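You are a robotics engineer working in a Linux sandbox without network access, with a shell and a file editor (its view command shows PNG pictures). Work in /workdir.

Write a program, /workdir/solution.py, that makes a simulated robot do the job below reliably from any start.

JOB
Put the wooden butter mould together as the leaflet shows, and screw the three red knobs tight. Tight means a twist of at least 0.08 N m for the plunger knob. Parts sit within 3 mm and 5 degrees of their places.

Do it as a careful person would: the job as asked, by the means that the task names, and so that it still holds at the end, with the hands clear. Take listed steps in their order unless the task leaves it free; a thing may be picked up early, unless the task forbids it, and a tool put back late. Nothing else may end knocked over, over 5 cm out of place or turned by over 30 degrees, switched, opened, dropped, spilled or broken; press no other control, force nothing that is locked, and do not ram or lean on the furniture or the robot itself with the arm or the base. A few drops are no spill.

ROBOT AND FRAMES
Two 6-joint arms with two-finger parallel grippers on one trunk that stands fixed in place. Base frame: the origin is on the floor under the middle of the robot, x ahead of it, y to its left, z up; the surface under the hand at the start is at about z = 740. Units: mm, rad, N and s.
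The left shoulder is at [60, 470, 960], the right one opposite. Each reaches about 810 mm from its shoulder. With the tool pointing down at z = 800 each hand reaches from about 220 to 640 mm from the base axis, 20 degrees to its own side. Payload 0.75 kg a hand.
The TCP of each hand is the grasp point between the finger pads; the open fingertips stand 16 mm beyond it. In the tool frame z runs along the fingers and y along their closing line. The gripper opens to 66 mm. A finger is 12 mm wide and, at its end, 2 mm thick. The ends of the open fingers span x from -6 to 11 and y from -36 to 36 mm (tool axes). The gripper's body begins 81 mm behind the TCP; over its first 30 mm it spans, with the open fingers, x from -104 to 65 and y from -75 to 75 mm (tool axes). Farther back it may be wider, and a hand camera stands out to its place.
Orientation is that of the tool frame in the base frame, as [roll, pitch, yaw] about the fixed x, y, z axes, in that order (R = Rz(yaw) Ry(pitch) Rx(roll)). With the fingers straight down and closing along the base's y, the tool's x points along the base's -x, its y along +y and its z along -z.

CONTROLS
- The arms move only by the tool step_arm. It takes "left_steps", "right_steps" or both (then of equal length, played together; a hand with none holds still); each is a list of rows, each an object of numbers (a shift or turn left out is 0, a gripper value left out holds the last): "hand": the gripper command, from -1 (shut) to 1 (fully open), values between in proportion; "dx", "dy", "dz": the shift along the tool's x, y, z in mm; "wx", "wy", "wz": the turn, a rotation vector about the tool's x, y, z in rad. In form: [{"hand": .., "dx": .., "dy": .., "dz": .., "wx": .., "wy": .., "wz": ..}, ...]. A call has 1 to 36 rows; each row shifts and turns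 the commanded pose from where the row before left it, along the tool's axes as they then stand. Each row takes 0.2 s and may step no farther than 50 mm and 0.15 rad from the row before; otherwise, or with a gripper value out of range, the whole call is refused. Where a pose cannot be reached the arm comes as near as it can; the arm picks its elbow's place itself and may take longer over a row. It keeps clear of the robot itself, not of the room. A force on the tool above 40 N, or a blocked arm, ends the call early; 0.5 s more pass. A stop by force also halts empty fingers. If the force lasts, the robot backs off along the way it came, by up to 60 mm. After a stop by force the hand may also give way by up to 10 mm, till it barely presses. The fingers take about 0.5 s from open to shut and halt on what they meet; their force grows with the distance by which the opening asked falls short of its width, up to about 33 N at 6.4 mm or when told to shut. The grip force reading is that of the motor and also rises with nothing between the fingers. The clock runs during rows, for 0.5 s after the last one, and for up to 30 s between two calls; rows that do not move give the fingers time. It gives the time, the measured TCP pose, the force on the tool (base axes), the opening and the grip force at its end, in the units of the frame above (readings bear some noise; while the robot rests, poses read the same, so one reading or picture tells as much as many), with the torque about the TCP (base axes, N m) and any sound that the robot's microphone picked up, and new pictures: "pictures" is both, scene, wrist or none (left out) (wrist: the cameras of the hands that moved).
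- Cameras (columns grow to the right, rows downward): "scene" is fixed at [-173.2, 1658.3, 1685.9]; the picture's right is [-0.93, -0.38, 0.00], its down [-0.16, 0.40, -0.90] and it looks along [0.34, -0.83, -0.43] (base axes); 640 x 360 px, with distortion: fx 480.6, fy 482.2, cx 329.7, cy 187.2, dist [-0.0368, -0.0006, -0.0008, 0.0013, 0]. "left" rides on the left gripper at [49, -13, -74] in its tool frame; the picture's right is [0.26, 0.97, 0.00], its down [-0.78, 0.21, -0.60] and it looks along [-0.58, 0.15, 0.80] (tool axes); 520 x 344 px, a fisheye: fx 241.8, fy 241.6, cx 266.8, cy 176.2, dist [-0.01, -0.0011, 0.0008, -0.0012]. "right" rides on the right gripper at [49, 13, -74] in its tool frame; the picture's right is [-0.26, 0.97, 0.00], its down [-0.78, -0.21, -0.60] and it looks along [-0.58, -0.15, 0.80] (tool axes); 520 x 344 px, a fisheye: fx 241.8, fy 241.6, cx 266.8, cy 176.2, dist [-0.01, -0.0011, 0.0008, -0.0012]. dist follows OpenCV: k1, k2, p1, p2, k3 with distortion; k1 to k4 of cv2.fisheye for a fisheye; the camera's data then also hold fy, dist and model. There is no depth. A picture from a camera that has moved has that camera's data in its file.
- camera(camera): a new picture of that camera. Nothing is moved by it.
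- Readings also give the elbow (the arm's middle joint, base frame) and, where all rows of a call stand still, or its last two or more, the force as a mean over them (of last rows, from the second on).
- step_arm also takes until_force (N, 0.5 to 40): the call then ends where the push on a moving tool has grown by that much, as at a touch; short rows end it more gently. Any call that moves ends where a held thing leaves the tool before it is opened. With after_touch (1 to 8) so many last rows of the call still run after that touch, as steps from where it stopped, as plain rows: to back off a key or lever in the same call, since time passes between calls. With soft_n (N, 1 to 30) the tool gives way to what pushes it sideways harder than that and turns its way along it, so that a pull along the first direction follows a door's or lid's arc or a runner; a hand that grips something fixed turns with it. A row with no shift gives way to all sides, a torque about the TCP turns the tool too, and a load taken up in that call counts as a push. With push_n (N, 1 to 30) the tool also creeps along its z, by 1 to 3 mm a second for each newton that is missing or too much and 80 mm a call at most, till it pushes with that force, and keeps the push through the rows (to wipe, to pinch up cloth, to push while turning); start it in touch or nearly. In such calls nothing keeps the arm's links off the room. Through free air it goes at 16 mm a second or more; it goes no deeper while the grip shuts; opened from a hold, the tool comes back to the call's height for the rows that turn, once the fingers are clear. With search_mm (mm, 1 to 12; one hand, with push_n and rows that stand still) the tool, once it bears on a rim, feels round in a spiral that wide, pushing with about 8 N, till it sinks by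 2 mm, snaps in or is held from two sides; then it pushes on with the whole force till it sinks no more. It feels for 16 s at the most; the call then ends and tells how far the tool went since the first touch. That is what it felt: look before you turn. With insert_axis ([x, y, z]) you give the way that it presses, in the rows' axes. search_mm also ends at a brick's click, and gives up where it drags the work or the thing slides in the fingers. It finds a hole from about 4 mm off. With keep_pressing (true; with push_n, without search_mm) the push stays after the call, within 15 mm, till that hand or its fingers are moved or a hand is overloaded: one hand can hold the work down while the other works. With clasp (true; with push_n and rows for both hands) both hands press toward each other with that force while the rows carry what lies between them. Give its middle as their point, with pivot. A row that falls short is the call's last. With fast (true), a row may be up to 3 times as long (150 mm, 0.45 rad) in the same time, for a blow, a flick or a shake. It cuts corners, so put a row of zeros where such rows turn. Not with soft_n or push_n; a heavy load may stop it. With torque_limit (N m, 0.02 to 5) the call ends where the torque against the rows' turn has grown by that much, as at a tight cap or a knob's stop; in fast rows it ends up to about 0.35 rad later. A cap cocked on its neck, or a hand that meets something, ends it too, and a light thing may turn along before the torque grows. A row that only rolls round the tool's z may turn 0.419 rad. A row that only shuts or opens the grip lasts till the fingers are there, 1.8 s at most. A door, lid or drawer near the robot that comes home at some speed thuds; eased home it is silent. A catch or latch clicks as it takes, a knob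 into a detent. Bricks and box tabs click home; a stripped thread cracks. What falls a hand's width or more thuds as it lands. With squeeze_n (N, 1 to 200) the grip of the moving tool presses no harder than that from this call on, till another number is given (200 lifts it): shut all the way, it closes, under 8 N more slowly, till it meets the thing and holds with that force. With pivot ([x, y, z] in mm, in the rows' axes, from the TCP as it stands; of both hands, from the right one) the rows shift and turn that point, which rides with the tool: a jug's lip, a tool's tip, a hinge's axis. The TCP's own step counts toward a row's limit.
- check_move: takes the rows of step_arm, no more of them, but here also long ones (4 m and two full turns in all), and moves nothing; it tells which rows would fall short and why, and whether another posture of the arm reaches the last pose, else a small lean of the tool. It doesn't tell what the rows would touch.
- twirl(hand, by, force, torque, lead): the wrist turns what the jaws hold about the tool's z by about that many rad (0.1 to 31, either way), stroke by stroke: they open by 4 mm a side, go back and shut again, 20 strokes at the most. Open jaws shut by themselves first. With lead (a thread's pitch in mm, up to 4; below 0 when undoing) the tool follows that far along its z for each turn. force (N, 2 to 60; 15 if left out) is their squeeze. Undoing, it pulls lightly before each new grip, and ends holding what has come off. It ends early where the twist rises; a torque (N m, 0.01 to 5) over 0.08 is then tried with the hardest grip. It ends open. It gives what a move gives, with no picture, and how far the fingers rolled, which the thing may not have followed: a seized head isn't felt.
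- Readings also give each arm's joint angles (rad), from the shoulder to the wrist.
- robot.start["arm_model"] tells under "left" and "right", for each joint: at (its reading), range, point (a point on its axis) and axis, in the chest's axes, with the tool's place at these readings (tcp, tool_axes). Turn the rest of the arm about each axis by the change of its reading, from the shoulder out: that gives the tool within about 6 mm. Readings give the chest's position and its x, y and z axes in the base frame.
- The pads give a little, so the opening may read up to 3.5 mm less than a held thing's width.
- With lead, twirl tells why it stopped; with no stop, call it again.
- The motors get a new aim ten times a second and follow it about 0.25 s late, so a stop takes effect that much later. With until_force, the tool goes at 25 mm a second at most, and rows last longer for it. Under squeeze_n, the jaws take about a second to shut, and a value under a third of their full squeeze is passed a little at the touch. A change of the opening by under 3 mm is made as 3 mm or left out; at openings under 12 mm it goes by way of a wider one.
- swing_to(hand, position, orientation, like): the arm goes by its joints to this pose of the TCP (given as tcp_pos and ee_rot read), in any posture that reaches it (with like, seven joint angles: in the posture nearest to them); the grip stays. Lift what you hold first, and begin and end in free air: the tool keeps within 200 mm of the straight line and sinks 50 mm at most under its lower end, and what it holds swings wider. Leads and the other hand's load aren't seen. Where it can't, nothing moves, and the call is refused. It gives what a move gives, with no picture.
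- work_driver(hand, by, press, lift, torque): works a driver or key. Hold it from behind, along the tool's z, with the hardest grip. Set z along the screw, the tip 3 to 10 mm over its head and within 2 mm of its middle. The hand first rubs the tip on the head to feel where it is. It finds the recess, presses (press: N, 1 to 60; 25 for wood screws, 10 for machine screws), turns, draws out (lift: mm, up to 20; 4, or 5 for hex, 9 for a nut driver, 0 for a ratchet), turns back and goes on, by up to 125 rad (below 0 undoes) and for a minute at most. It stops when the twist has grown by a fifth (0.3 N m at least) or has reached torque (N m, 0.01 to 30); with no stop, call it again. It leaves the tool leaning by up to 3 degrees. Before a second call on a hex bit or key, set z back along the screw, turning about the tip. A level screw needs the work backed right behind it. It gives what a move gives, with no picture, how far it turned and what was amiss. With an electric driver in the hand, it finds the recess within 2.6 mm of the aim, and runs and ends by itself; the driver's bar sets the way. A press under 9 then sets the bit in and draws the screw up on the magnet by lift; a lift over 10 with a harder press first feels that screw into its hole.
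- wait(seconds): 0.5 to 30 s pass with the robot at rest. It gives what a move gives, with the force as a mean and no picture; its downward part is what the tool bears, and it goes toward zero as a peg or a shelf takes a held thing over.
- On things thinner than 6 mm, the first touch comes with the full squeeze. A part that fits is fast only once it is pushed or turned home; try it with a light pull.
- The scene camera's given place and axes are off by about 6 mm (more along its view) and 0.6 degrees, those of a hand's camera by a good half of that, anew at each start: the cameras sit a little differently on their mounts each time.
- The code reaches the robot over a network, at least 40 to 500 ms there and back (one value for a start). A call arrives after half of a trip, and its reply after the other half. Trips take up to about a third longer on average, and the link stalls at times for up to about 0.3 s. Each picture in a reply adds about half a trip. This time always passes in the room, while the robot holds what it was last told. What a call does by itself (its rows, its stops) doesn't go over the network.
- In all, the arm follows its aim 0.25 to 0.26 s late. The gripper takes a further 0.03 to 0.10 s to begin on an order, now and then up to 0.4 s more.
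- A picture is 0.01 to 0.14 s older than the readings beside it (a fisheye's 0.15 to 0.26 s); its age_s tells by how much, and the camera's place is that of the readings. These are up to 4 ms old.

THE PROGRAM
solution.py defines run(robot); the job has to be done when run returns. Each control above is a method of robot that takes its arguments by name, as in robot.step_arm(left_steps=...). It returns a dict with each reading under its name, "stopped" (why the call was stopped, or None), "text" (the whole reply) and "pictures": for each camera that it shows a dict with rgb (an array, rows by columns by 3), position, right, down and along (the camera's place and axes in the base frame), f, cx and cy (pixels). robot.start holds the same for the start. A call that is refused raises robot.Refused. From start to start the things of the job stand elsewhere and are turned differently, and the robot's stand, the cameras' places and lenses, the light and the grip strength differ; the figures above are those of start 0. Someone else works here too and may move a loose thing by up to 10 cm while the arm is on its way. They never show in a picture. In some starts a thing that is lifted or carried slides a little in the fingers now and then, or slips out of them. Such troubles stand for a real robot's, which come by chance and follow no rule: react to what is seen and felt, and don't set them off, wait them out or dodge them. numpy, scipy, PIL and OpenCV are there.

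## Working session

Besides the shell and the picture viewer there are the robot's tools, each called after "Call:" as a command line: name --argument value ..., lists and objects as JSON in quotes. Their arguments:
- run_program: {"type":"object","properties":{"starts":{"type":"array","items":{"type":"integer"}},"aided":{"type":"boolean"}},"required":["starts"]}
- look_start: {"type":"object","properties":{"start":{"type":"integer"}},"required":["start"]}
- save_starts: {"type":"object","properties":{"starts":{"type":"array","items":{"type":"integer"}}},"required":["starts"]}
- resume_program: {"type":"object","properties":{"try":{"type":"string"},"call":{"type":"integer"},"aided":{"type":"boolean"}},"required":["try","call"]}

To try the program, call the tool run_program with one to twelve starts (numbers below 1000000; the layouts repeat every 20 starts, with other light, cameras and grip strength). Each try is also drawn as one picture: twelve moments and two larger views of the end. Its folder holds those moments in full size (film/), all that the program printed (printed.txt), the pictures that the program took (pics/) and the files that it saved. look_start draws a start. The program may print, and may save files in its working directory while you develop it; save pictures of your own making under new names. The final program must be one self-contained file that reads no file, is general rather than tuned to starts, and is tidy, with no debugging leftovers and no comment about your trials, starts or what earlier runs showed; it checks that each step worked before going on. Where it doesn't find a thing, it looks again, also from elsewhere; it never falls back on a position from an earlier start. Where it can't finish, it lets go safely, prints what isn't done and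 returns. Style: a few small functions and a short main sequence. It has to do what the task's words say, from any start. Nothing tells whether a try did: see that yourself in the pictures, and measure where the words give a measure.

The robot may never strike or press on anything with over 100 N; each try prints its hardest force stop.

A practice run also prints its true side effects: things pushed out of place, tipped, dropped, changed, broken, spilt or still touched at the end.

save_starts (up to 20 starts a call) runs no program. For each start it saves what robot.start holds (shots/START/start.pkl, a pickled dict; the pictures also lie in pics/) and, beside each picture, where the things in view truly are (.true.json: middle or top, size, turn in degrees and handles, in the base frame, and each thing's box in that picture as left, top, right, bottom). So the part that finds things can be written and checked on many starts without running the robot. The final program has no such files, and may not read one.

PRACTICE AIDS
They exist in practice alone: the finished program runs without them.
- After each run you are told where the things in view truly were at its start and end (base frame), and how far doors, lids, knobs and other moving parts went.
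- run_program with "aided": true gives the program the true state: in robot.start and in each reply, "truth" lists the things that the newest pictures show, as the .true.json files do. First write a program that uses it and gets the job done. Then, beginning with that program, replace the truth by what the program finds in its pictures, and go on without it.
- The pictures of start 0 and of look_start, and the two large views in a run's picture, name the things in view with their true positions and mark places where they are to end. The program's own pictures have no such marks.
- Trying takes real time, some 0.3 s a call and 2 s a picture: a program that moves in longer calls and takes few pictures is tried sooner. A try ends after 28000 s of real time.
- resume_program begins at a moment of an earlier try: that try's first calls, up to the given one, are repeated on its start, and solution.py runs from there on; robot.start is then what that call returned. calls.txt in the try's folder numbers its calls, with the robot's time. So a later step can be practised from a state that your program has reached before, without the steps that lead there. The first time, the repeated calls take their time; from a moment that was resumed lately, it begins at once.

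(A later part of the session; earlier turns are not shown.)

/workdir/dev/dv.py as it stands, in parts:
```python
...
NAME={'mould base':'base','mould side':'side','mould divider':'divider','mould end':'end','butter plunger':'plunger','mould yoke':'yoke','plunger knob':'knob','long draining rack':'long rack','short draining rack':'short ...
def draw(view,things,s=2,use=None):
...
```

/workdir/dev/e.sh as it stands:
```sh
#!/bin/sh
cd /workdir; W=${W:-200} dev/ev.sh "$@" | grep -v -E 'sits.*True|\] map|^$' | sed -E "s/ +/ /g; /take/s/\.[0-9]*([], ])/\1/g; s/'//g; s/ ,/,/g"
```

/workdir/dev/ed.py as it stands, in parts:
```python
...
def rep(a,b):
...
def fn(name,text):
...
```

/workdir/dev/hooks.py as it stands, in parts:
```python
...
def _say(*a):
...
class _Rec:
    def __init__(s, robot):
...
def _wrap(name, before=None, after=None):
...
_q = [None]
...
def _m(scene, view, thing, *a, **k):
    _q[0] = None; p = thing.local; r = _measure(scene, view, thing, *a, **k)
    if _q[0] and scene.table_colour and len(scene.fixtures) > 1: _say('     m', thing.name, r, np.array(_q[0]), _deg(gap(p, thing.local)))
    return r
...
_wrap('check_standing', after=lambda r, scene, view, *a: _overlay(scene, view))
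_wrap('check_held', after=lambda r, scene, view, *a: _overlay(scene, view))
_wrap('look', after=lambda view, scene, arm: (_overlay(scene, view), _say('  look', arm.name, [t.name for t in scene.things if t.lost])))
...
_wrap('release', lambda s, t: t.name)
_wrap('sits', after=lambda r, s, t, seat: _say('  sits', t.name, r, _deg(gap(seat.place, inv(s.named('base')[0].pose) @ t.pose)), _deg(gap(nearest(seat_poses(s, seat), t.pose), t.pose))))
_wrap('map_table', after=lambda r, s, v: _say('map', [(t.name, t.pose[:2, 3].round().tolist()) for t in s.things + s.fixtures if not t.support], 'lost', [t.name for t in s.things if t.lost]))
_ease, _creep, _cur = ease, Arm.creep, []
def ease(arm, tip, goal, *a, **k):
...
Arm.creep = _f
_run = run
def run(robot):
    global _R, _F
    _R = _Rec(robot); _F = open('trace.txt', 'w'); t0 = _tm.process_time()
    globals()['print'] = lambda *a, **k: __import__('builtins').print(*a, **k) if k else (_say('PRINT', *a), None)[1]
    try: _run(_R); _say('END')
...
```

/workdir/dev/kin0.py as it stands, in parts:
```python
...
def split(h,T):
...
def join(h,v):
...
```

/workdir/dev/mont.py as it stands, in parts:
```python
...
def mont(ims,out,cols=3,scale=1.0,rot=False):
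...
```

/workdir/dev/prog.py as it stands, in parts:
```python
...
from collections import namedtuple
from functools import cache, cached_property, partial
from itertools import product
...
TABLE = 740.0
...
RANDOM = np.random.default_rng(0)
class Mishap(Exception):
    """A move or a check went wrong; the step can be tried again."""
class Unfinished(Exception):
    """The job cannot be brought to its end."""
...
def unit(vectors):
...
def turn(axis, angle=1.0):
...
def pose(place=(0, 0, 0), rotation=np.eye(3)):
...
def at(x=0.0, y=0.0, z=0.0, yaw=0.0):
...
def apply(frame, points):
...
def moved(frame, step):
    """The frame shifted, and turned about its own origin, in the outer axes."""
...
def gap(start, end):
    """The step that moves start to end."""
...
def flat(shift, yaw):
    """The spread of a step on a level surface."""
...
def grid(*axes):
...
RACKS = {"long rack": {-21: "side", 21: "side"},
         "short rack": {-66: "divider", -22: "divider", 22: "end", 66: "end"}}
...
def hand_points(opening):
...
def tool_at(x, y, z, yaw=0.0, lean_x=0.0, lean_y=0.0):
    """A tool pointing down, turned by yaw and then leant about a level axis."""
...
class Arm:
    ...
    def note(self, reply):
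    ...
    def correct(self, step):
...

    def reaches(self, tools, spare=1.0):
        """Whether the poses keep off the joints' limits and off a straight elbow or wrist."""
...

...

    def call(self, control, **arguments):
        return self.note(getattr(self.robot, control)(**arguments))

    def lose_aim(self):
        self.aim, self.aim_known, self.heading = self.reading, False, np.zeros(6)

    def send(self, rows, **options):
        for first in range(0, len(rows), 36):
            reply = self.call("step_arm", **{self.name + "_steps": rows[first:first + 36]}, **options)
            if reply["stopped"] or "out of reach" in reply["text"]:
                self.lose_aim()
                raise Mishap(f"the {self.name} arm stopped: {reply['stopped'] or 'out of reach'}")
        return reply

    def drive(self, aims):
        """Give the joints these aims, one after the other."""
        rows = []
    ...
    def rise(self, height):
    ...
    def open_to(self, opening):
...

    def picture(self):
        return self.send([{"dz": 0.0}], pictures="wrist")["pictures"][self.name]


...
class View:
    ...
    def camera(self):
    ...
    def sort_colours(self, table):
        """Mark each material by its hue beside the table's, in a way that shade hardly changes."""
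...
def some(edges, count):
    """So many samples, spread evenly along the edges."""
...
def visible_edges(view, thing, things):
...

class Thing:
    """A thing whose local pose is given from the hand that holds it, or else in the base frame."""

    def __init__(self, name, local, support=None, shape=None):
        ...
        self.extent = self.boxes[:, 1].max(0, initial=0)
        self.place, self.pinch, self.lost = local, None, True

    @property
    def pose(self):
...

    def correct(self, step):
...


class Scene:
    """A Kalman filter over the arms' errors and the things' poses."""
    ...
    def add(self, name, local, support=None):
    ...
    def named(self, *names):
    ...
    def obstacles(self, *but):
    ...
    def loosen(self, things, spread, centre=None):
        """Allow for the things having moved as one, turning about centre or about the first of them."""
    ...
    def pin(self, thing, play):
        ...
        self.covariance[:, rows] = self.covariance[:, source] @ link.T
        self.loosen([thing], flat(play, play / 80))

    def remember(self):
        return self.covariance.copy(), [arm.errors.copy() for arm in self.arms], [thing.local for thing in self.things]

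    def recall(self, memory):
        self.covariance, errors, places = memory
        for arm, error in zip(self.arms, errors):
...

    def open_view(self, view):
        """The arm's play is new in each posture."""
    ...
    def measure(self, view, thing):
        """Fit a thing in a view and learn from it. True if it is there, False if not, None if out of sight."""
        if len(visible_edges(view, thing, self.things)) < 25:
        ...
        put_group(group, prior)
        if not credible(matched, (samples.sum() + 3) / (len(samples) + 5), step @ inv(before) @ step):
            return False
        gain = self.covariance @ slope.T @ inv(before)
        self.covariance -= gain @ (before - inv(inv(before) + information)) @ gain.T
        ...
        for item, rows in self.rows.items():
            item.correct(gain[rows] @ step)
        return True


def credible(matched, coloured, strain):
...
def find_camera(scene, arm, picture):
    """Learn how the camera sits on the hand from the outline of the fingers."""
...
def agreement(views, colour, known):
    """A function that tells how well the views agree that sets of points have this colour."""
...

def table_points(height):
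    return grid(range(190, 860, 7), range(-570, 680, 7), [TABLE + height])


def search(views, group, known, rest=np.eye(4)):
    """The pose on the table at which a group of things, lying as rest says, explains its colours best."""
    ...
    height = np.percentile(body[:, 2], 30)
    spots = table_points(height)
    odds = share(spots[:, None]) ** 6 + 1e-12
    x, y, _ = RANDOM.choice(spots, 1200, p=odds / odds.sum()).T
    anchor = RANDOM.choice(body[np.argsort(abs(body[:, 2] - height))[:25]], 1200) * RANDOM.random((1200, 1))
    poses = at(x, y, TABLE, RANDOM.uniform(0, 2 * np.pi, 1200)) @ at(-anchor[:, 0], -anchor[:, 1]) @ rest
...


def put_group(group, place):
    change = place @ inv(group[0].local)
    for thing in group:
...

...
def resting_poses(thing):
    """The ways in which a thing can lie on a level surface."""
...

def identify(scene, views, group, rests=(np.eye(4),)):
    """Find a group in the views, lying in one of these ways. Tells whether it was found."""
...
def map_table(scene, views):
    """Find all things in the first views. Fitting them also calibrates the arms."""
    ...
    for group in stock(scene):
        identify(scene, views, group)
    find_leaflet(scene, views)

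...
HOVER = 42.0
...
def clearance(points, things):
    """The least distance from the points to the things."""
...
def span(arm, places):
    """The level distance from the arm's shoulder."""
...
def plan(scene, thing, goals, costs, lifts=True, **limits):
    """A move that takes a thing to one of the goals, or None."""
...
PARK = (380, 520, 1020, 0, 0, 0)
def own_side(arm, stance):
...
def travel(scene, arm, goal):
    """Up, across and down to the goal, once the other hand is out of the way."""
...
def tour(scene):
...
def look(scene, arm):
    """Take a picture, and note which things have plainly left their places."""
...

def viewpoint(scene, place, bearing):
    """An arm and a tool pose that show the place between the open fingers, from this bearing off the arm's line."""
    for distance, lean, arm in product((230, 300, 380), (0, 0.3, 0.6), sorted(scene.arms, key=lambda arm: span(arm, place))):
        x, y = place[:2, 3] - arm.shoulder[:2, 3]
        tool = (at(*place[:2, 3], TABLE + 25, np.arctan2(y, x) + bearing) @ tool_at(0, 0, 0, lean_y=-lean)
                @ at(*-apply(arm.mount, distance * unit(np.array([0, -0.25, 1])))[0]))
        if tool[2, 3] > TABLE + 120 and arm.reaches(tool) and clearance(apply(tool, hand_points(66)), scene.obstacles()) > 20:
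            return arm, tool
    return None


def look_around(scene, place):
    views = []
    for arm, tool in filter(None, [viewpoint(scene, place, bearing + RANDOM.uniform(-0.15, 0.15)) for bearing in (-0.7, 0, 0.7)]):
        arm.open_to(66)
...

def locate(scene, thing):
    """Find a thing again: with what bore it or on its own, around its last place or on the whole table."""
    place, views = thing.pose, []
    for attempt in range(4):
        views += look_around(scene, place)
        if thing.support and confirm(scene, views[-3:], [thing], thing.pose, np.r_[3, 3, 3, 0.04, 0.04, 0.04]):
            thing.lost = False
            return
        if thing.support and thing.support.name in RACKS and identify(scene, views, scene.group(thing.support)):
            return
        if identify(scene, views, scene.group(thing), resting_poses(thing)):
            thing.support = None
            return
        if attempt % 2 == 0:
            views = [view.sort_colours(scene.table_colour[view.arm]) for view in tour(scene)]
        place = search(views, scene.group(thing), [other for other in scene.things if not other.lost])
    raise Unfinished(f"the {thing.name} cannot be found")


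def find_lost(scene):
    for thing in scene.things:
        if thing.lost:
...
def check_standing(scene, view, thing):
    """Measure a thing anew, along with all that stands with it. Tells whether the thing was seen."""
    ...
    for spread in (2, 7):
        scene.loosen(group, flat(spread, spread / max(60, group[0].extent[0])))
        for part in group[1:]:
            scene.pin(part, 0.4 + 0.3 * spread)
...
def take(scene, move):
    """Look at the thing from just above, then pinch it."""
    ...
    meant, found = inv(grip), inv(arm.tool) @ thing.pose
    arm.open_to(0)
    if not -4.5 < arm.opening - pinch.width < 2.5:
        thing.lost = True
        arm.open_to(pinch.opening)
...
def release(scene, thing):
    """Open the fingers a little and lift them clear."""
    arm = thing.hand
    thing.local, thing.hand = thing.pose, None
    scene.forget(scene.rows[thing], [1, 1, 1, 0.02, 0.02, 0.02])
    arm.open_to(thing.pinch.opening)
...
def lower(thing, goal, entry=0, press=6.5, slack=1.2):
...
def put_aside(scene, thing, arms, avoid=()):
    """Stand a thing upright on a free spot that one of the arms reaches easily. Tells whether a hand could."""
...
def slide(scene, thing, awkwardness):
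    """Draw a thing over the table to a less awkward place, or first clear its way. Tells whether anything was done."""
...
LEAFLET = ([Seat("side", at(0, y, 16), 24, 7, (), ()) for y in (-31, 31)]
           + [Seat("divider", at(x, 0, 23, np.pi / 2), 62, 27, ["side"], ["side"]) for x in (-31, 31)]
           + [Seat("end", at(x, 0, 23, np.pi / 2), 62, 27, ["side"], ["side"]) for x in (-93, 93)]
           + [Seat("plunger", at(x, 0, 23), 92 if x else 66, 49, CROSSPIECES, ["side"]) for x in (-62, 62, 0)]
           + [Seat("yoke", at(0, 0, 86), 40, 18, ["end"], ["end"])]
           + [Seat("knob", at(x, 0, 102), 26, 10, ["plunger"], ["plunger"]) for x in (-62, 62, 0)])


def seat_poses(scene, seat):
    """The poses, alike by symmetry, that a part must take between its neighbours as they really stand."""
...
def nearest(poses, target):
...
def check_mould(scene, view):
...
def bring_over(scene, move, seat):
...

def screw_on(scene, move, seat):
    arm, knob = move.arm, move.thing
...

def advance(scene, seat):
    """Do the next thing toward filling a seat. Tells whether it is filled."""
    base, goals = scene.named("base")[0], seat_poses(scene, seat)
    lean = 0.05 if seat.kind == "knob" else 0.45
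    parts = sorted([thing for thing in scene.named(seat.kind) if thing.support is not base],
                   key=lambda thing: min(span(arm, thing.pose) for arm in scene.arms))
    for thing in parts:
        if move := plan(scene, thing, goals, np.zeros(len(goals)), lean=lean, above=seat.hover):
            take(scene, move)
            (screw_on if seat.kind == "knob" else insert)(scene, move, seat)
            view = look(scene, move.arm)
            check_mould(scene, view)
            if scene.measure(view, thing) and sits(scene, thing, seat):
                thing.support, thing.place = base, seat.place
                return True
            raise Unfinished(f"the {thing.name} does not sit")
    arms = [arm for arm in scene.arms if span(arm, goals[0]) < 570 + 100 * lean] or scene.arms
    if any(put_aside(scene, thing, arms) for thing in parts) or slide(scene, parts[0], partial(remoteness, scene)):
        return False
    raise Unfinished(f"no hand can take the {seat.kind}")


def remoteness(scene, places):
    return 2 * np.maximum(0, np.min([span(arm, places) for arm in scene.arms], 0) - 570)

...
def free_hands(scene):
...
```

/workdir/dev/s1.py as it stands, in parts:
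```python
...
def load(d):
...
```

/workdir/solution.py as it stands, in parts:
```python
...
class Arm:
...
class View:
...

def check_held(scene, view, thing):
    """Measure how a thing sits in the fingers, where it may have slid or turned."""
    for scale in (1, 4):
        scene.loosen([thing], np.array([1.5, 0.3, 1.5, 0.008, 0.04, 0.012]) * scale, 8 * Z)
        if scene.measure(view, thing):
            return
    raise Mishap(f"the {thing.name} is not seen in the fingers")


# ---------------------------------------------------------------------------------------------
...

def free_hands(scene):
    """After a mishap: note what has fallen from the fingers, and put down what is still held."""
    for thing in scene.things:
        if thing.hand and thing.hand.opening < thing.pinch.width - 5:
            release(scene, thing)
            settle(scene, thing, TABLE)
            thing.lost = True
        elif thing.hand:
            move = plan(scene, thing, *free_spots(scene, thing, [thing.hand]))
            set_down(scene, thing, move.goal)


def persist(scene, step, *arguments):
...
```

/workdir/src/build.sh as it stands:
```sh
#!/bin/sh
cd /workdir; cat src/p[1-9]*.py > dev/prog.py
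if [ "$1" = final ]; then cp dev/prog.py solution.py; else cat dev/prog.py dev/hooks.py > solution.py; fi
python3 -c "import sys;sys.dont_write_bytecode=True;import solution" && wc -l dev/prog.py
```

```bash
cd /workdir/src; cat ../dev/ed.py; cat ../dev/dv.py; cat ../dev/s1.py; cat ../dev/ev.sh
```

```text
import re,glob
def rep(a,b):
    hits=[f for f in glob.glob('/workdir/src/p*.py') if a in open(f).read()]
    assert len(hits)==1 and open(hits[0]).read().count(a)==1,(a[:70],hits)
    s=open(hits[0]).read();open(hits[0],'w').write(s.replace(a,b))
def fn(name,text):
    "replace def `name` (function or method) by text"
    hits=[(f,m) for f in glob.glob('/workdir/src/p*.py') for m in re.finditer(r'^( *)def '+name+r'\(.*\n(?:\n*\1 .*\n)*',open(f).read(),re.M)]
    assert len(hits)==1,(name,len(hits));f,m=hits[0];s=open(f).read()
    if text.strip(): open(f,'w').write(s[:m.start()]+text.strip('\n')+'\n'+s[m.end():])
    else: open(f,'w').write(s[:m.start()]+s[m.end():].lstrip('\n'))
import os;os.environ['OMP_NUM_THREADS']=os.environ['OPENBLAS_NUM_THREADS']='1'
import prog,pickle,sys,time,glob
from prog import *
from mont import mont
np.set_printoptions(precision=2,suppress=True,linewidth=170)
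NAME={'mould base':'base','mould side':'side','mould divider':'divider','mould end':'end','butter plunger':'plunger','mould yoke':'yoke','plunger knob':'knob','long draining rack':'long rack','short draining rack':'short rack'}
def draw(view,things,s=2,use=None):
    im=cv2.resize(np.asarray(view.lens['rgb'])[...,::-1],None,fx=s,fy=s,interpolation=cv2.INTER_CUBIC)
    for t in use or things:
        for x,y in (view.pixels(apply(t.pose,visible_edges(view,t,things)[:,0]))+.5)*s-.5: cv2.circle(im,(int(x*8),int(y*8)),5,(255,255,0),-1,cv2.LINE_AA,3)
    return im
def err(t,truth):
    c=[u for u in truth if NAME.get(u['name'])==t.name]
    if not c:return np.full(3,np.nan)
    u=min(c,key=lambda u:norm(u['centre'][:2]-t.pose[:2,3]));p=360/t.shape.symmetry
    return np.r_[t.pose[:2,3]-u['centre'][:2],0 if t.name=='knob' else (np.degrees(np.arctan2(t.pose[1,0],t.pose[0,0]))-u['yaw']+p/2)%p-p/2]
from dv import *
Q=[];_c=prog.credible;_m=Scene.measure
def cred(*a): Q[-1]+=list(a);return _c(*a)
def meas(s,v,t):
    Q.append([t.name,norm(t.pose[:3,3]-v.camera[:3,3]),v.k]);r=_m(s,v,t)
    if r is None:Q.pop()
    else:Q[-1].append(r)
    return r
View.k=-1;prog.credible=cred;Scene.measure=meas
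def load(d):
    L=pickle.load(open(d+'/log.pkl','rb'))
    class R: start=L[0][2]
    s=Scene(R);views=[];tr=[]
    for arm in s.arms: assert find_camera(s,arm,R.start['pictures'][arm.name])
    for n,kw,r in L[1:]:
        if kw.get('pictures') and len(views)<16:
            arm=s.arms['right_steps' in kw];arm.note(r);views.append(View(arm,r['pictures'][arm.name]));views[-1].k=len(views)-1;tr+=r.get('truth',[])
    return s,views,tr
if __name__=='__main__':
  for d in sys.argv[1:]:
    s,views,tr=load(d);t0=time.time();n0=len(Q);miss=map_table(s,views)
    E=np.array([err(t,tr) for t in s.things])
    print(d,round(time.time()-t0),'missing',[t.name for t in miss],'med',np.median(E,0),'bad',[(t.name,e) for t,e in zip(s.things,E) if not abs(e-np.median(E,0)).max()<3.5],'fits',len(Q)-n0,sum(q[-1] for q in Q[n0:]))
  for n in NAME.values():
    A=np.array([q[1:] for q in Q if q[0]==n],float);print(n,len(A),A[:,-1].mean().round(2),*np.percentile(A[:,2:5],[5,25,50,95],axis=0).T)
  mont([draw(v,s.things,1) for v in views],'m.png',4,.95,True)
#!/bin/sh
# brief event list of a run folder
for d in "$@"; do echo "== $d"; grep -v -E '\]      +(m|l) |look (left|right) \[\]|^  |release|took|eased' $d/trace.txt | sed 's/array(//g; s/np.float64//g' | cut -c1-${W:-170}; done
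```

```bash
cd /workdir/src; PYTHONPATH=../dev python3 - <<'E'
from ed import *
fn('call','''
    def call(self, control, **arguments):
        try:
            return self.note(getattr(self.robot, control)(**arguments))
        except self.robot.Refused as refusal:
            self.lose_aim()
            raise Mishap(f"the {self.name} arm refused a move") from refusal
''')
fn('send','''
    def send(self, rows, **options):
        for first in range(0, len(rows), 36):
            reply = self.call("step_arm", **{self.name + "_steps": rows[first:first + 36]}, **options)
            if reason := reply["stopped"] or "out of reach" in reply["text"] and "out of reach":
                self.lose_aim()
                if "torque grew" not in reason:
                    raise Mishap(f"the {self.name} arm stopped ({reason})")
        return reply
''')
rep('''    def picture(self):
''','''    def shut_on(self, width, squeeze=200):
        """Shut the fingers. Tells whether they met a thing of this width."""
        self.send([{"hand": -1.0}, {"dz": 0.0}], squeeze_n=squeeze)
        return -4.5 < self.opening - width < 2.5

    def roll(self, angle, **options):
        """Roll the wrist to this angle. Tells whether a rising twist stopped it."""
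        change = angle - self.joints[5]
        count = int(abs(change) / 0.3) + 1
        self.aim = self.aim @ at(yaw=change)
        return bool(self.send([{"wz": float(change / count)}] * count, **options)["stopped"])

    def twist(self):
        """The torque about the vertical, as a mean of several readings."""
        return np.mean([self.send([{"dz": 0.0}])[self.name + "_ft_torque"][2] for _ in range(6)])

    def picture(self):
''')
rep('''    arm.open_to(0)
    if not -4.5 < arm.opening - pinch.width < 2.5:
''','''    if not arm.shut_on(pinch.width):
''')
fn('flesh','''
def flesh(edges, depth=2.5):
    """Points just inside a body, behind its edges."""
    return edges[:, 0] - depth * unit(edges[:, 2] + edges[:, 3])
''')
fn('evolve','''
def evolve(score, poses, root, scales, move=moved):
    """The best pose that breeding finds; root turns unit noise into steps."""
    for scale in scales:
        best = poses[np.argsort(-score(poses))[:20]]
        poses = np.concatenate([best, move(np.repeat(best, 15, 0), scale * RANDOM.normal(size=(15 * len(best), 6)) @ root.T)])
    return poses[score(poses).argmax()]
''')
rep('''        self.place, self.pinch, self.lost = local, None, True
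''','''        self.place, self.play, self.pinch, self.lost = local, flat(1, 1 / 80), None, True
''')
rep("self.loosen([thing], flat(play, play / 80))","self.loosen([thing], play * thing.play)")
fn('remember','''
    def remember(self):
        return deepcopy((self.covariance, [arm.errors for arm in self.arms], [thing.local for thing in self.things]))
''')
rep("self.covariance, errors, places = memory","self.covariance, errors, places = deepcopy(memory)")
rep("from functools import","from copy import deepcopy\nfrom functools import")
rep('''"""Fit a thing in a view and learn from it. True if it is there, False if not, None if out of sight."""''','''"""Fit a thing in a view and learn from it. Gives how well it fits: 0 if it is not there, None if out of sight."""''')
rep('''        if not credible(matched, (samples.sum() + 3) / (len(samples) + 5), step @ inv(before) @ step):
            return False
''','''        coloured = (samples.sum() + 3) / (len(samples) + 5)
        if not credible(matched, coloured, step @ inv(before) @ step):
            return 0
''')
rep('''            item.correct(gain[rows] @ step)
        return True
''','''            item.correct(gain[rows] @ step)
        return matched + coloured / 2
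''')
fn('table_points','''
def table_points(*heights):
    return grid(range(190, 860, 7), range(-570, 680, 7), np.add(heights, TABLE))


def likely_spots(share, count, *heights):
    spots = table_points(*heights)
    odds = share(spots[:, None]) ** 6 + 1e-12
    return RANDOM.choice(spots, count, p=odds / odds.sum())
''')
rep('''    spots = table_points(height)
    odds = share(spots[:, None]) ** 6 + 1e-12
    x, y, _ = RANDOM.choice(spots, 1200, p=odds / odds.sum()).T
''','''    x, y, _ = likely_spots(share, 1200, height).T
''')
rep('''def put_group(group, place):
''','''def search_anyhow(views, thing, known):
    """The likeliest poses, leaning or lying on anything, at which a thing just fills what shows of its colour."""
    share, edges = agreement(views, thing.shape.colour, known), some(thing.shape.edges, 100)
    inside, outside, half = flesh(edges, 2), flesh(edges, -3), thing.extent * (1, 1, 0.5)
    root = np.diag(np.r_[1, 1, 1, 1 / np.sqrt(half @ half - half ** 2)])

    def score(poses):
        points = apply(poses, inside)
        return share(points) - 0.6 * share(apply(poses, outside)) - 0.02 * np.maximum(0, TABLE - points[..., 2].min(-1))

    def move(poses, steps):
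        return poses @ at(z=half[2]) @ moved(pose(), steps) @ at(z=-half[2])

    found = []
    for spots in likely_spots(share, (5, 2000), 6, 26, 45, 70, 105):
        poses = pose(spots, Rotation.from_quat(RANDOM.normal(size=(len(spots), 4))).as_matrix()) @ at(z=-half[2])
        best = evolve(score, poses, root, np.geomspace(14, 3, 10), move)
        found += [evolve(score, move(best, np.r_[0, 0, 0, np.pi * flip])[None], root, np.geomspace(5, 0.7, 7), move)
                  for flip in (0 * X, X, Y)]
    return sorted(found, key=score)[-6:]


def put_group(group, place):
''')
fn('confirm','''
def confirm(scene, views, group, guesses):
    """Fit a group at the best of some guesses (pose, spread). Nothing is learnt if the views bear out none of them."""
    before = scene.remember()
    outcomes = [(0, before)]
    for place, spread in guesses:
        put_group(group, place)
        scene.loosen(group, spread)
        near, fits = [view for view in views if norm(place[:3, 3] - view.camera[:3, 3]) < 480], []
        for view in sorted(near, key=lambda view: -len(visible_edges(view, group[0], scene.obstacles(*group)))):
            scene.open_view(view)
            fits += [fit for thing in group if (fit := scene.measure(view, thing)) is not None]
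        if len(fits) >= 3 * fits.count(0) + 2:
            outcomes.append((np.mean(fits) - 0.01 * np.count_nonzero(spread), scene.remember()))
        scene.recall(before)
    scene.recall(max(outcomes, key=lambda outcome: outcome[0])[1])
    for thing in group:
        thing.lost = len(outcomes) == 1
    return len(outcomes) > 1
''')
fn('identify','''
def guesses(scene, views, group, anyhow=False):
    """Poses, with their spreads, at which a group may stand on the table, or at which a single thing may lie."""
    first, known = group[0], [thing for thing in scene.things if thing not in group and not thing.lost]
    anyhow, spread = anyhow and first.name != "base", flat(12, 12 / first.extent[0])
    found = [(search(views, group, known, rest), spread) for rest in (resting_poses(first) if anyhow else [pose()])]
    return found + [(place, ASTRAY) for place in (search_anyhow(views, first, known) if anyhow else ())]
''')
rep('''        identify(scene, views, group)
    find_leaflet''','''        found = guesses(scene, views, group)
        put_group(group, found[0][0])
        confirm(scene, views, group, found)
    find_leaflet''')
rep('''class Thing:
''','''ASTRAY = np.array([4, 4, 4, 0.07, 0.07, 0.07])


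class Thing:
''')
fn('locate','''
def locate(scene, thing):
    """Find a thing again: around its last place or else on the whole table, and first of all the rack that bore it."""
    place, views = thing.pose, []
    for attempt in range(4):
        views += look_around(scene, place)
        rack = thing.support or thing
        if rack.name in RACKS and confirm(scene, views, scene.group(rack), guesses(scene, views, scene.group(rack))):
            if thing is rack or confirm(scene, views[-3:], [thing], [(thing.pose, flat(1, 0.01))]):
                return
        if thing.name not in RACKS:
            group = scene.group(thing)
            if confirm(scene, views, group, [(thing.pose, ASTRAY / 2), *guesses(scene, views, group, True)]):
                if thing.support and norm(gap(thing.support.pose @ thing.place, thing.pose) / ASTRAY) > 2:
                    thing.support = None
                return
        if attempt % 2 == 0:
            views = [view.sort_colours(scene.table_colour[view.arm]) for view in tour(scene)]
        place = guesses(scene, views, scene.group(thing))[0][0]
    raise Unfinished(f"the {thing.name} cannot be found")
''')
E
grep -n "thing.place\|\.place" *.py
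```

```text
p5_scene.py:15:        self.place, self.play, self.pinch, self.lost = local, flat(1, 1 / 80), None, True
p5_scene.py:71:        thing.local = thing.support.local @ thing.place
p7_act.py:98:                if thing.support and norm(gap(thing.support.pose @ thing.place, thing.pose) / ASTRAY) > 2:
p8_job.py:21:                        key=lambda thing: norm(thing.place[:2, 3] - seat.place[:2, 3]))[:1 if seat.kind == "knob" else 2]
p8_job.py:23:            shift[axis] += (inv(base.pose) @ guide.pose - guide.place)[axis, 3] / len(guides)
p8_job.py:25:    return base.pose @ at(*shift) @ seat.place @ at(yaw=np.arange(turns) * 2 * np.pi / turns)
p8_job.py:89:                thing.support, thing.place = base, seat.place
```

```bash
cd /workdir/src; PYTHONPATH=../dev python3 - <<'E'
from ed import *
rep('''        thing.lost = len(outcomes) == 1
''','''        thing.lost &= len(outcomes) == 1
''')
fn('guesses','''
def guesses(scene, views, group, anyhow=True):
    """Poses, with their spreads, at which a group may stand on the table or a single part may lie."""
    first, known = group[0], [thing for thing in scene.things if thing not in group and not thing.lost]
    anyhow, spread = anyhow and first.name not in ("base", *RACKS), flat(12, 12 / first.extent[0])
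    found = [(search(views, group, known, rest), spread) for rest in (resting_poses(first) if anyhow else [pose()])]
    return found + [(place, ASTRAY) for place in ([first.pose, *search_anyhow(views, first, known)] if anyhow else ())]


def identify(scene, views, thing):
    """Find a thing in the views, with all that it stands with. A plate may also have left its rack."""
    group = scene.group(thing.support or thing)
    found = confirm(scene, views, group, guesses(scene, views, group))
    if not thing.support or thing.support.name not in RACKS:
        return found
    if found and confirm(scene, views, [thing], [(thing.pose, ASTRAY / 4)]):
        return True
    if found := confirm(scene, views, [thing], guesses(scene, views, [thing])):
        thing.support = None
    return found
''')
rep("found = guesses(scene, views, group)\n        put_group","found = guesses(scene, views, group, anyhow=False)\n        put_group")
fn('locate','''
def locate(scene, thing):
    """Find a thing again, around its last place or else on the whole table."""
    place, views = thing.pose, []
    for attempt in range(4):
        views += look_around(scene, place)
        if identify(scene, views, thing):
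            return
        if attempt % 2 == 0:
            views = [view.sort_colours(scene.table_colour[view.arm]) for view in tour(scene)]
        place = guesses(scene, views, scene.group(thing), anyhow=False)[0][0]
    raise Unfinished(f"the {thing.name} cannot be found")
''')
rep('''    thing.local, thing.hand = thing.pose, None
''','''    thing.local, thing.hand, thing.lost = thing.pose, None, True
''')
fn('sits','''
def sits(scene, thing, seat, proud=0):
    """Whether no corner of a thing is farther from where it belongs than can be told from a picture."""
    miss = gap(nearest(seat_poses(scene, seat), thing.pose), thing.pose)
    height = abs(miss[2]) + norm(miss[3:5] @ thing.pose[:2, 1::-1] * thing.extent[:2])
    return norm(miss[:2]) < 4 and height < 3.5 + proud and norm(miss[3:5]) < 0.12
''')
fn('screw_on','''
def start_thread(scene, move, seat):
    """Set a knob on its stud and give it a first turn."""
    if lower(move.thing, bring_over(scene, move, seat), seat.entry, 6, 0.5) > seat.entry + 1:
        raise Mishap("the knob does not reach its stud")
    move.arm.roll(STROKE, torque_limit=0.15)
    release(scene, move.thing)


def pinch_knob(arm, knob, squeeze):
    if not arm.shut_on(knob.pinch.width, squeeze):
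        arm.open_to(66)
        arm.rise(HOVER)
        raise Mishap("the fingers missed the knob")


def tighten(arm, knob):
    """Turn a knob on in small steps. Tells whether its twist, beyond the wrist's friction, rose to a tight one."""
    arm.roll(-0.1)
    arm.roll(0)
    friction = arm.twist()
    pinch_knob(arm, knob, 200)
    for _ in range(15):
        arm.roll(arm.joints[5] + 0.02)
        if tight := arm.twist() - friction > TIGHT:
            break
    arm.open_to(knob.pinch.opening)
    return tight


def screw_down(scene, seat):
    """Run a knob down its stud, stroke by stroke, while the hand stays on its axis. Tells whether it is tight."""
    def round_knob():
        x, y = knob.pose[:2, 3]
        return tool_at(x, y, TABLE + seat.place[2, 3] + 17, np.arctan2(y - arm.shoulder[1, 3], x - arm.shoulder[0, 3]))

    knob = next(thing for thing in scene.things if thing.seat is seat)
    knob.place, knob.play = at(z=4) @ seat.place, np.array([1.5, 1.5, 4, 0, 0, 0])
    arm = min(scene.arms, key=lambda arm: span(arm, knob.pose))
    arm.open_to(knob.pinch.opening)
    travel(scene, arm, at(z=HOVER) @ round_knob())
    check_mould(scene, look(scene, arm))
    ease(arm, pose(), round_knob(), -Z, entry=6, slack=0.5)
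    stopped = sits(scene, knob, seat, proud=-2.5)
    for _ in range(8):
        if stopped or norm(gap(arm.tool, round_knob())[:2]) > 2.5:
            break
        arm.roll(-STROKE)
        pinch_knob(arm, knob, 18)
        stopped = arm.roll(STROKE, torque_limit=0.1)
        arm.open_to(knob.pinch.opening)
    tight = stopped and tighten(arm, knob)
    arm.rise(HOVER)
    return tight and check_standing(scene, look(scene, arm), knob) and sits(scene, knob, seat)
''')
rep("stopped = sits(scene, knob, seat, proud=-2.5)","stopped = False")
rep("self.place, self.play, self.pinch, self.lost = local, flat(1, 1 / 80), None, True","self.place, self.play = local, flat(1, 1 / 80)\n        self.pinch, self.seat, self.lost = None, None, True")
rep('''26, 10, ["plunger"], ["plunger"]) for x in (-62, 62, 0)])
''','''26, 13, ["plunger"], ["plunger"]) for x in (-62, 62, 0)])
STROKE, TIGHT = 2.85, 0.15
''')
fn('advance','''
def advance(scene, seat):
    """Do the next thing toward filling a seat. Tells whether it is filled."""
    base, goals, screwed = scene.named("base")[0], seat_poses(scene, seat), seat.kind == "knob"
    parts = sorted([thing for thing in scene.named(seat.kind) if not thing.seat],
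                   key=lambda thing: (not thing.pinch, min(span(arm, thing.pose) for arm in scene.arms)))
    for thing in parts:
        if sits(scene, thing, seat, 9 * screwed):
            thing.support, thing.seat, thing.place = base, seat, seat.place
            return True
    lean = 0.05 if screwed else 0.45
    for thing in parts:
        if move := plan(scene, thing, goals, np.zeros(len(goals)), lean=lean, above=seat.hover):
            take(scene, move)
            (start_thread if screwed else insert)(scene, move, seat)
            view = look(scene, move.arm)
            check_mould(scene, view)
            thing.lost = not scene.measure(view, thing)
            return False
    arms = [arm for arm in scene.arms if span(arm, goals[0]) < 570 + 100 * lean] or scene.arms
    if any(put_aside(scene, thing, arms) for thing in parts) or slide(scene, parts[0], partial(remoteness, scene)):
        return False
    raise Unfinished(f"no hand can take the {seat.kind}")
''')
fn('run','''
def survey(scene):
    map_table(scene, tour(scene))
    return True


def withdraw(scene):
    travel(scene, scene.working, own_side(scene.working, PARK))
    return True


def run(robot):
    scene = Scene(robot)
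    for arm in scene.arms:
        find_camera(scene, arm, robot.start["pictures"][arm.name])
    steps = [("find the parts", survey), ("draw the base near", draw_base_near)]
    for seat in LEAFLET:
        steps.append((f"fit a {seat.kind}", partial(advance, seat=seat)))
        if seat.kind == "knob":
            steps.append(("tighten it", partial(screw_down, seat=seat)))
    try:
        while steps:
            persist(scene, steps[0][1])
            steps.pop(0)
        print("The mould is together and its knobs are tight.")
    except Unfinished as reason:
        print(f"Stopped, as {reason}. Not done: {', '.join(name for name, _ in steps)}.")
    with suppress(Mishap):
        free_hands(scene)
        withdraw(scene)
''')
fn('persist','''
def persist(scene, step):
    """Repeat a step until it tells that it is done, setting right whatever goes wrong in between."""
    for _ in range(12):
        try:
            free_hands(scene)
            find_lost(scene)
            if step(scene):
                return
        except Mishap as mishap:
            print(f"Trying again: {mishap}.")
    raise Unfinished("a step failed too often")
''')
rep("from copy import","from contextlib import suppress\nfrom copy import")
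E
./build.sh; cd ..; dev/e.sh runs/016_start4
```

```text
1503 dev/prog.py
== runs/016_start4
[36 t74] take (base, left, [401, 12, 740 ]), tilt, 0, goal, [341, -11, 740 ]))
[64 t126] take (side, left, [449, 392, 748 ]), tilt, 0, goal, [346, 12, 756 ]))
[94 t160] BLOCKED 3.1 in 10 Fz 12.0 [-0.13 -0.4 3.06 -0.4 -0. -0.19]
[121 t186] take (side, left, [492, 392, 748 ]), tilt, 0, goal, [332, -48, 756 ]))
[139 t206] TEXT step_arm stopped in row 7 (left hand): the held thing left the tool; the commanded pose is now the measured one [stopped in row 7 (left hand): the held thing left the tool; the com
[139 t206] PRINT Trying again: the left arm stopped: stopped in row 7 (left hand): the held thing left the tool; the commanded pose is now the measured one.
[142 t210] locate side
[146 t215] look left [side]
[149 t219] look left [side]
[152 t223] look left [side]
[189 t303] look left [side]
[192 t307] look left [side]
[195 t312] look left [side]
[198 t321] look left [side]
[201 t325] look left [side]
[204 t329] look left [side]
[241 t412] look left [side]
[244 t416] look left [side]
[247 t420] look left [side]
[247 t420] Traceback (most recent call last):
<run_path>.Unfinished: the side cannot be found
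[247 t420] cpu 49.323028887
```

```bash
cd /workdir/src; PYTHONPATH=../dev python3 - <<'E'
from ed import *
fn('free_hands','''
def free_hands(scene):
    """After a mishap: put down what is still held, and note what has fallen from the fingers."""
    for thing in [thing for thing in scene.things if thing.hand]:
        carried = thing.pinch.lifts and thing.hand.opening > thing.pinch.width - 5
        if move := carried and plan(scene, thing, *free_spots(scene, thing, [thing.hand])):
            set_down(scene, thing, move.goal)
            continue
        if carried:
            lower(thing, at(z=TABLE - thing.pose[2, 3]) @ thing.pose, slack=4)
        release(scene, thing)
''')
fn('check_held','''
def check_held(scene, view, thing):
    """Measure how a thing sits in the fingers, where it may have slid or turned. Tells whether it was seen."""
    for scale in (1, 4):
        scene.loosen([thing], np.array([1.5, 0.3, 1.5, 0.008, 0.04, 0.012]) * scale, 8 * Z)
        if scene.measure(view, thing):
            return True
    return False
''')
rep('''    check_held(scene, view, thing)
    check_mould''','''    if not check_held(scene, view, thing):
        raise Mishap(f"the {thing.name} is not seen in the fingers")
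    check_mould''')
E
cd ..; python3 - <<'E'
s=open('dev/hooks.py').read()
s=s.replace("_ease, _creep, _cur =","""class _P(_pk.Pickler):
    def persistent_id(s, o): return o.__name__ if isinstance(o, type) and globals().get(o.__name__) is o and o.__module__ == Scene.__module__ else 'robot' if isinstance(o, _Rec) else None
View.__getstate__ = lambda v: {k: x for k, x in v.__dict__.items() if k in ('arm', 'joints', 'lens', 'free')}
def _snap(tag, *a):
    if _F: _P(open(f'snap_{len(_R.log)-1:04d}_{tag}.pkl', 'wb')).dump((*a, _R.truth))
_wrap('identify', lambda s, v, t: (_snap('id_' + t.name, s, v, t), t.name)[1], lambda r, s, v, t: _say('  identified', r))
_wrap('advance', lambda s, seat: (_snap('adv', s, LEAFLET.index(seat) if 0 else [x is seat for x in LEAFLET].index(True)), seat.kind)[1])
_wrap('tighten', after=lambda r, *a: _say('tight', r))
_tw = Arm.twist
Arm.twist = lambda arm: (lambda t: (_say('  twist', round(t, 3)), t)[1])(_tw(arm))
_ease, _creep, _cur =""").replace("lambda r, s, t, seat: _say('  sits'","lambda r, s, t, seat, *a: norm(t.pose[:2, 3] - s.things[0].pose[:2, 3]) < 110 and _say('  sits'").replace("thing.name, r, np.array(_q[0])","thing.name, bool(r), np.array(_q[0])")
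open('dev/hooks.py','w').write(s)
open('dev/dv.py','a').write('''
def snap(f):
    class U(pickle.Unpickler):
        def persistent_load(s,n): return getattr(prog,n,None)
    a=U(open(f,'rb')).load();s=a[0]
    for t in s.things+s.fixtures:
        n=Thing(t.name,t.local);t.__dict__={**n.__dict__,**t.__dict__,'shape':n.shape,'boxes':n.boxes,'extent':n.extent}
    for v in a[1] if isinstance(a[1],list) else []:
        d=dict(v.__dict__);v.__init__(v.arm,v.lens);v.__dict__.update(d);v.sort_colours(s.table_colour[v.arm])
    return a
def where(t,truth):
    c=apply(t.pose,t.extent*(0,0,.5))[0];u=min([u for u in truth if NAME.get(u['name'])==t.name],key=lambda u:norm(u['centre']-c))
    return f"err {c-u['centre']} tilt {np.degrees(np.arccos(t.pose[2,2])):.0f}/{u['tilt']} yaw {np.degrees(np.arctan2(t.pose[1,0],t.pose[0,0])):.0f}/{u['yaw']} at {u['centre']}"
''')
E
sed -i 's/release|took/advance|identify|release|took/' dev/ev.sh; src/build.sh
cat > dev/old4.py <<'E'
import runpy,pickle,sys,types
src=open('/workdir/runs/016_start4/solution.py').read().split('# ---- development hooks')[0]
g=types.ModuleType('old').__dict__;exec(src,g)
L=pickle.load(open('/workdir/runs/016_start4/log.pkl','rb'))
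class R:
    start=L[0][2];i=0
    def __getattr__(s,n):
        def c(**k): R.i+=1;assert L[R.i][0]==n;return L[R.i][2]
        return c
class P(pickle.Pickler):
    def persistent_id(s,o): return o.__name__ if isinstance(o,type) and o.__module__=='old' else 'robot' if type(o) is R else None
g['View'].__getstate__=lambda v:{k:x for k,x in v.__dict__.items() if k in('arm','joints','lens','free')}
def loc(s,t):
    v=g['look_around'](s,t.pose);P(open('/workdir/runs/016_start4/snap_0152_id_side.pkl','wb')).dump((s,v,t,L[R.i][2]['truth']));sys.exit()
g['locate']=loc;g['run'](R())
E
cd dev; python3 old4.py; cat > i1.py <<'E'
"identify offline on snapshots"
from dv import *
ims=[]
for f in sys.argv[1:]:
    s,v,t,tr=snap(f);t0=time.time();r=identify(s,v,t)
    print(f[-32:],r,round(time.time()-t0),where(t,tr),flush=True);ims+=[draw(w,s.things,1,[t]) for w in v[-3:]]
mont(ims,'m.png',3,1,True)
E
python3 i1.py ../runs/016_start4/snap*id*
```

```text
1504 dev/prog.py
Trying again: the left arm stopped: stopped in row 7 (left hand): the held thing left the tool; the commanded pose is now the measured one.
016_start4/snap_0152_id_side.pkl True 9 err [-0.94 -6.51  4.64] tilt 18/19 yaw -92/-91.0 at [482.0, 400.0, 776.0]
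```

View /workdir/dev/m.png

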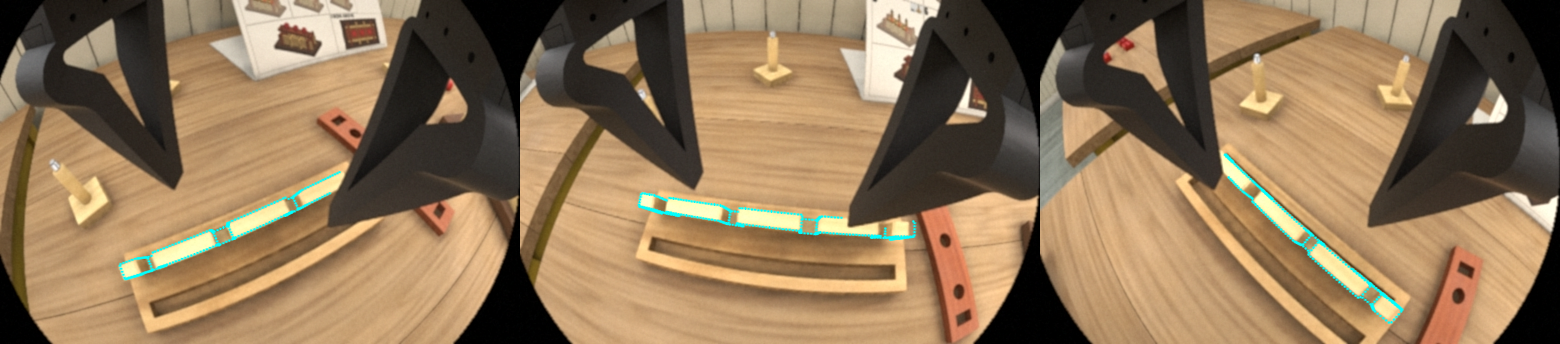

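```bash
cd /workdir/src; PYTHONPATH=../dev python3 - <<'E'
from ed import *
fn('viewpoint','''
def viewpoint(scene, place, bearing):
    """An arm and a tool pose that show the place between the open fingers, from this bearing off the arm's line."""
    for distance, lean, arm in product((230, 300, 380), (0, 0.3, 0.6), sorted(scene.arms, key=lambda arm: span(arm, place))):
        tool = (at(*place[:2, 3], TABLE + 25, arm.line_to(place)) @ tool_at(0, 0, 0, bearing, lean_y=-lean)
                @ at(*-apply(arm.mount, distance * unit(np.array([0, -0.2, 1])))[0]))
        if tool[2, 3] > TABLE + 120 and arm.reaches(tool) and clearance(apply(tool, hand_points(66)), scene.obstacles()) > 20:
            return arm, tool
    return None
''')
rep("for bearing in (-0.7, 0, 0.7)]","for bearing in (-1.8, 0, 1.8)]")
rep('''    def reaches(self''','''    def line_to(self, place):
        """The direction from the shoulder to a place."""
        x, y = place[:2, 3] - self.shoulder[:2, 3]
        return np.arctan2(y, x)

    def reaches(self''')
rep('''        x, y = knob.pose[:2, 3]
        return tool_at(x, y, TABLE + seat.place[2, 3] + 17, np.arctan2(y - arm.shoulder[1, 3], x - arm.shoulder[0, 3]))
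''','''        return tool_at(*knob.pose[:2, 3], TABLE + seat.place[2, 3] + 17, arm.line_to(knob.pose))
''')
rep('''        scene.loosen(group, flat(spread, spread / max(60, group[0].extent[0])))
''','''        level = group[0].pose[2, 2] > 1 - 1e-9
        scene.loosen(group, spread * (flat(1, 1 / max(60, group[0].extent[0])) if level else ASTRAY / 4))
''')
E
cd ..; python3 - <<'E'
s=open('dev/hooks.py').read()
s=s.replace("_run = run\n","""_take, _dropped = take, set()
def take(scene, move):
    import os
    _take(scene, move); k = int(os.getcwd().split('start')[-1]) if 'start' in os.getcwd() else 0
    if 900 <= k < 1000 and move.pinch.lifts and move.thing not in _dropped:
        _dropped.add(move.thing); h = np.random.default_rng(k + 1000 * len(_dropped)).uniform(55, 100); move.arm.rise(h); move.arm.open_to(min(66, move.pinch.width + 7)); move.arm.shut_on(0); move.arm.lose_aim(); raise Mishap(f'FORCED DROP {h:.0f}')
_run = run
""").replace("t0 = _tm.process_time()\n","t0 = _tm.process_time(); _say(__import__('os').getcwd())\n")
open('dev/hooks.py','w').write(s)
E
src/build.sh
```

```text
1508 dev/prog.py
```

Call:
run_program --starts '[27,904]' --aided true

```text
start 27: the program ran to its end; ended at 2097 s after 2016 calls; force stops 0; side effects: none; picture: runs/020_start27/film.png
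truly, at the start (base frame, mm): mould base middle [396.0, 61.0, 751.0], turned -91.0 degrees; mould side middle [413.0, 386.0, 776.0], turned -89.0 degrees; mould side middle [455.0, 387.0, 776.0], turned -89.0 degrees; mould divider middle [428.0, -168.0, 772.0], turned -101.0 degrees; mould divider middle [472.0, -176.0, 772.0], turned -101.0 degrees; mould end middle [515.0, -184.0, 788.0], turned -101.0 degrees; mould end middle [558.0, -192.0, 788.0], turned -101.0 degrees; butter plunger middle [733.0, 487.0, 785.0], turned 16.0 degrees; butter plunger middle [533.0, 354.0, 785.0], turned -90.0 degrees; butter plunger middle [607.0, 423.0, 785.0], turned -44.0 degrees; mould yoke middle [564.0, 178.0, 746.0], turned -79.0 degrees; plunger knob middle [663.0, -277.0, 753.0], turned -9.0 degrees; plunger knob middle [532.0, -302.0, 753.0], turned -96.0 degrees; plunger knob middle [367.0, -211.0, 753.0], turned 3.0 degrees; short draining rack middle [493.0, -180.0, 750.0], turned -101.0 degrees; long draining rack middle [434.0, 386.0, 750.0], turned -89.0 degrees
truly, at the end (base frame, mm): mould base middle [281.0, -6.0, 751.0], turned -94.0 degrees; mould side middle [438.0, 58.0, 768.0], turned -60.0 degrees; mould side middle [455.0, 387.0, 776.0], turned -88.0 degrees; mould divider middle [428.0, -168.0, 772.0], turned -101.0 degrees; mould divider middle [472.0, -176.0, 772.0], turned -101.0 degrees; mould end middle [515.0, -184.0, 788.0], turned -101.0 degrees; mould end middle [558.0, -192.0, 788.0], turned -101.0 degrees; butter plunger middle [733.0, 487.0, 785.0], turned 16.0 degrees; butter plunger middle [533.0, 354.0, 785.0], turned -90.0 degrees; butter plunger middle [607.0, 423.0, 785.0], turned -44.0 degrees; mould yoke middle [564.0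, 178.0, 746.0], turned -79.0 degrees; plunger knob middle [663.0, -277.0, 753.0], turned -9.0 degrees; plunger knob middle [532.0, -302.0, 753.0], turned -96.0 degrees; plunger knob middle [367.0, -211.0, 753.0], turned 3.0 degrees; long draining rack middle [433.0, 386.0, 750.0], turned -89.0 degrees

start 904: the program ran to its end; ended at 272 s after 131 calls; force stops 0; side effects: none; picture: runs/020_start904/film.png
truly, at the start (base frame, mm): mould base middle [404.0, 17.0, 751.0], turned -15.0 degrees; mould side middle [450.0, 398.0, 776.0], turned -90.0 degrees; mould side middle [492.0, 398.0, 776.0], turned -90.0 degrees; mould divider middle [329.0, -217.0, 772.0], turned -86.0 degrees; mould divider middle [373.0, -214.0, 772.0], turned -86.0 degrees; mould end middle [417.0, -211.0, 788.0], turned -86.0 degrees; mould end middle [461.0, -208.0, 788.0], turned -86.0 degrees; butter plunger middle [595.0, 565.0, 785.0], turned -72.0 degrees; butter plunger middle [645.0, -24.0, 785.0], turned -17.0 degrees; butter plunger middle [760.0, 430.0, 785.0], turned 135.0 degrees; mould yoke middle [480.0, 205.0, 746.0], turned 10.0 degrees; plunger knob middle [552.0, -355.0, 753.0], turned -15.0 degrees; plunger knob middle [656.0, -321.0, 753.0], turned 113.0 degrees; plunger knob middle [565.0, -162.0, 753.0], turned 39.0 degrees; short draining rack middle [395.0, -213.0, 750.0], turned -86.0 degrees
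truly, at the end (base frame, mm): mould base middle [358.0, -23.0, 751.0], turned -12.0 degrees; mould side middle [448.0, 398.0, 776.0], turned -90.0 degrees; mould side middle [498.0, 399.0, 776.0], turned -90.0 degrees; mould divider middle [329.0, -217.0, 772.0], turned -86.0 degrees; mould divider middle [373.0, -214.0, 772.0], turned -86.0 degrees; mould end middle [417.0, -211.0, 788.0], turned -86.0 degrees; mould end middle [461.0, -208.0, 788.0], turned -86.0 degrees; butter plunger middle [595.0, 565.0, 785.0], turned -72.0 degrees; butter plunger middle [645.0, -24.0, 785.0], turned -17.0 degrees; butter plunger middle [760.0, 430.0, 785.0], turned 135.0 degrees; mould yoke middle [480.0, 205.0, 746.0], turned 10.0 degrees; plunger knob middle [552.0, -355.0, 753.0], turned -15.0 degrees; plunger knob middle [656.0, -321.0, 753.0], turned 113.0 degrees; plunger knob middle [565.0, -162.0, 753.0], turned 39.0 degrees; long draining rack middle [469.0, 398.0, 750.0], turned -90.0 degrees; short draining rack middle [395.0, -213.0, 750.0], turned -86.0 degrees
```

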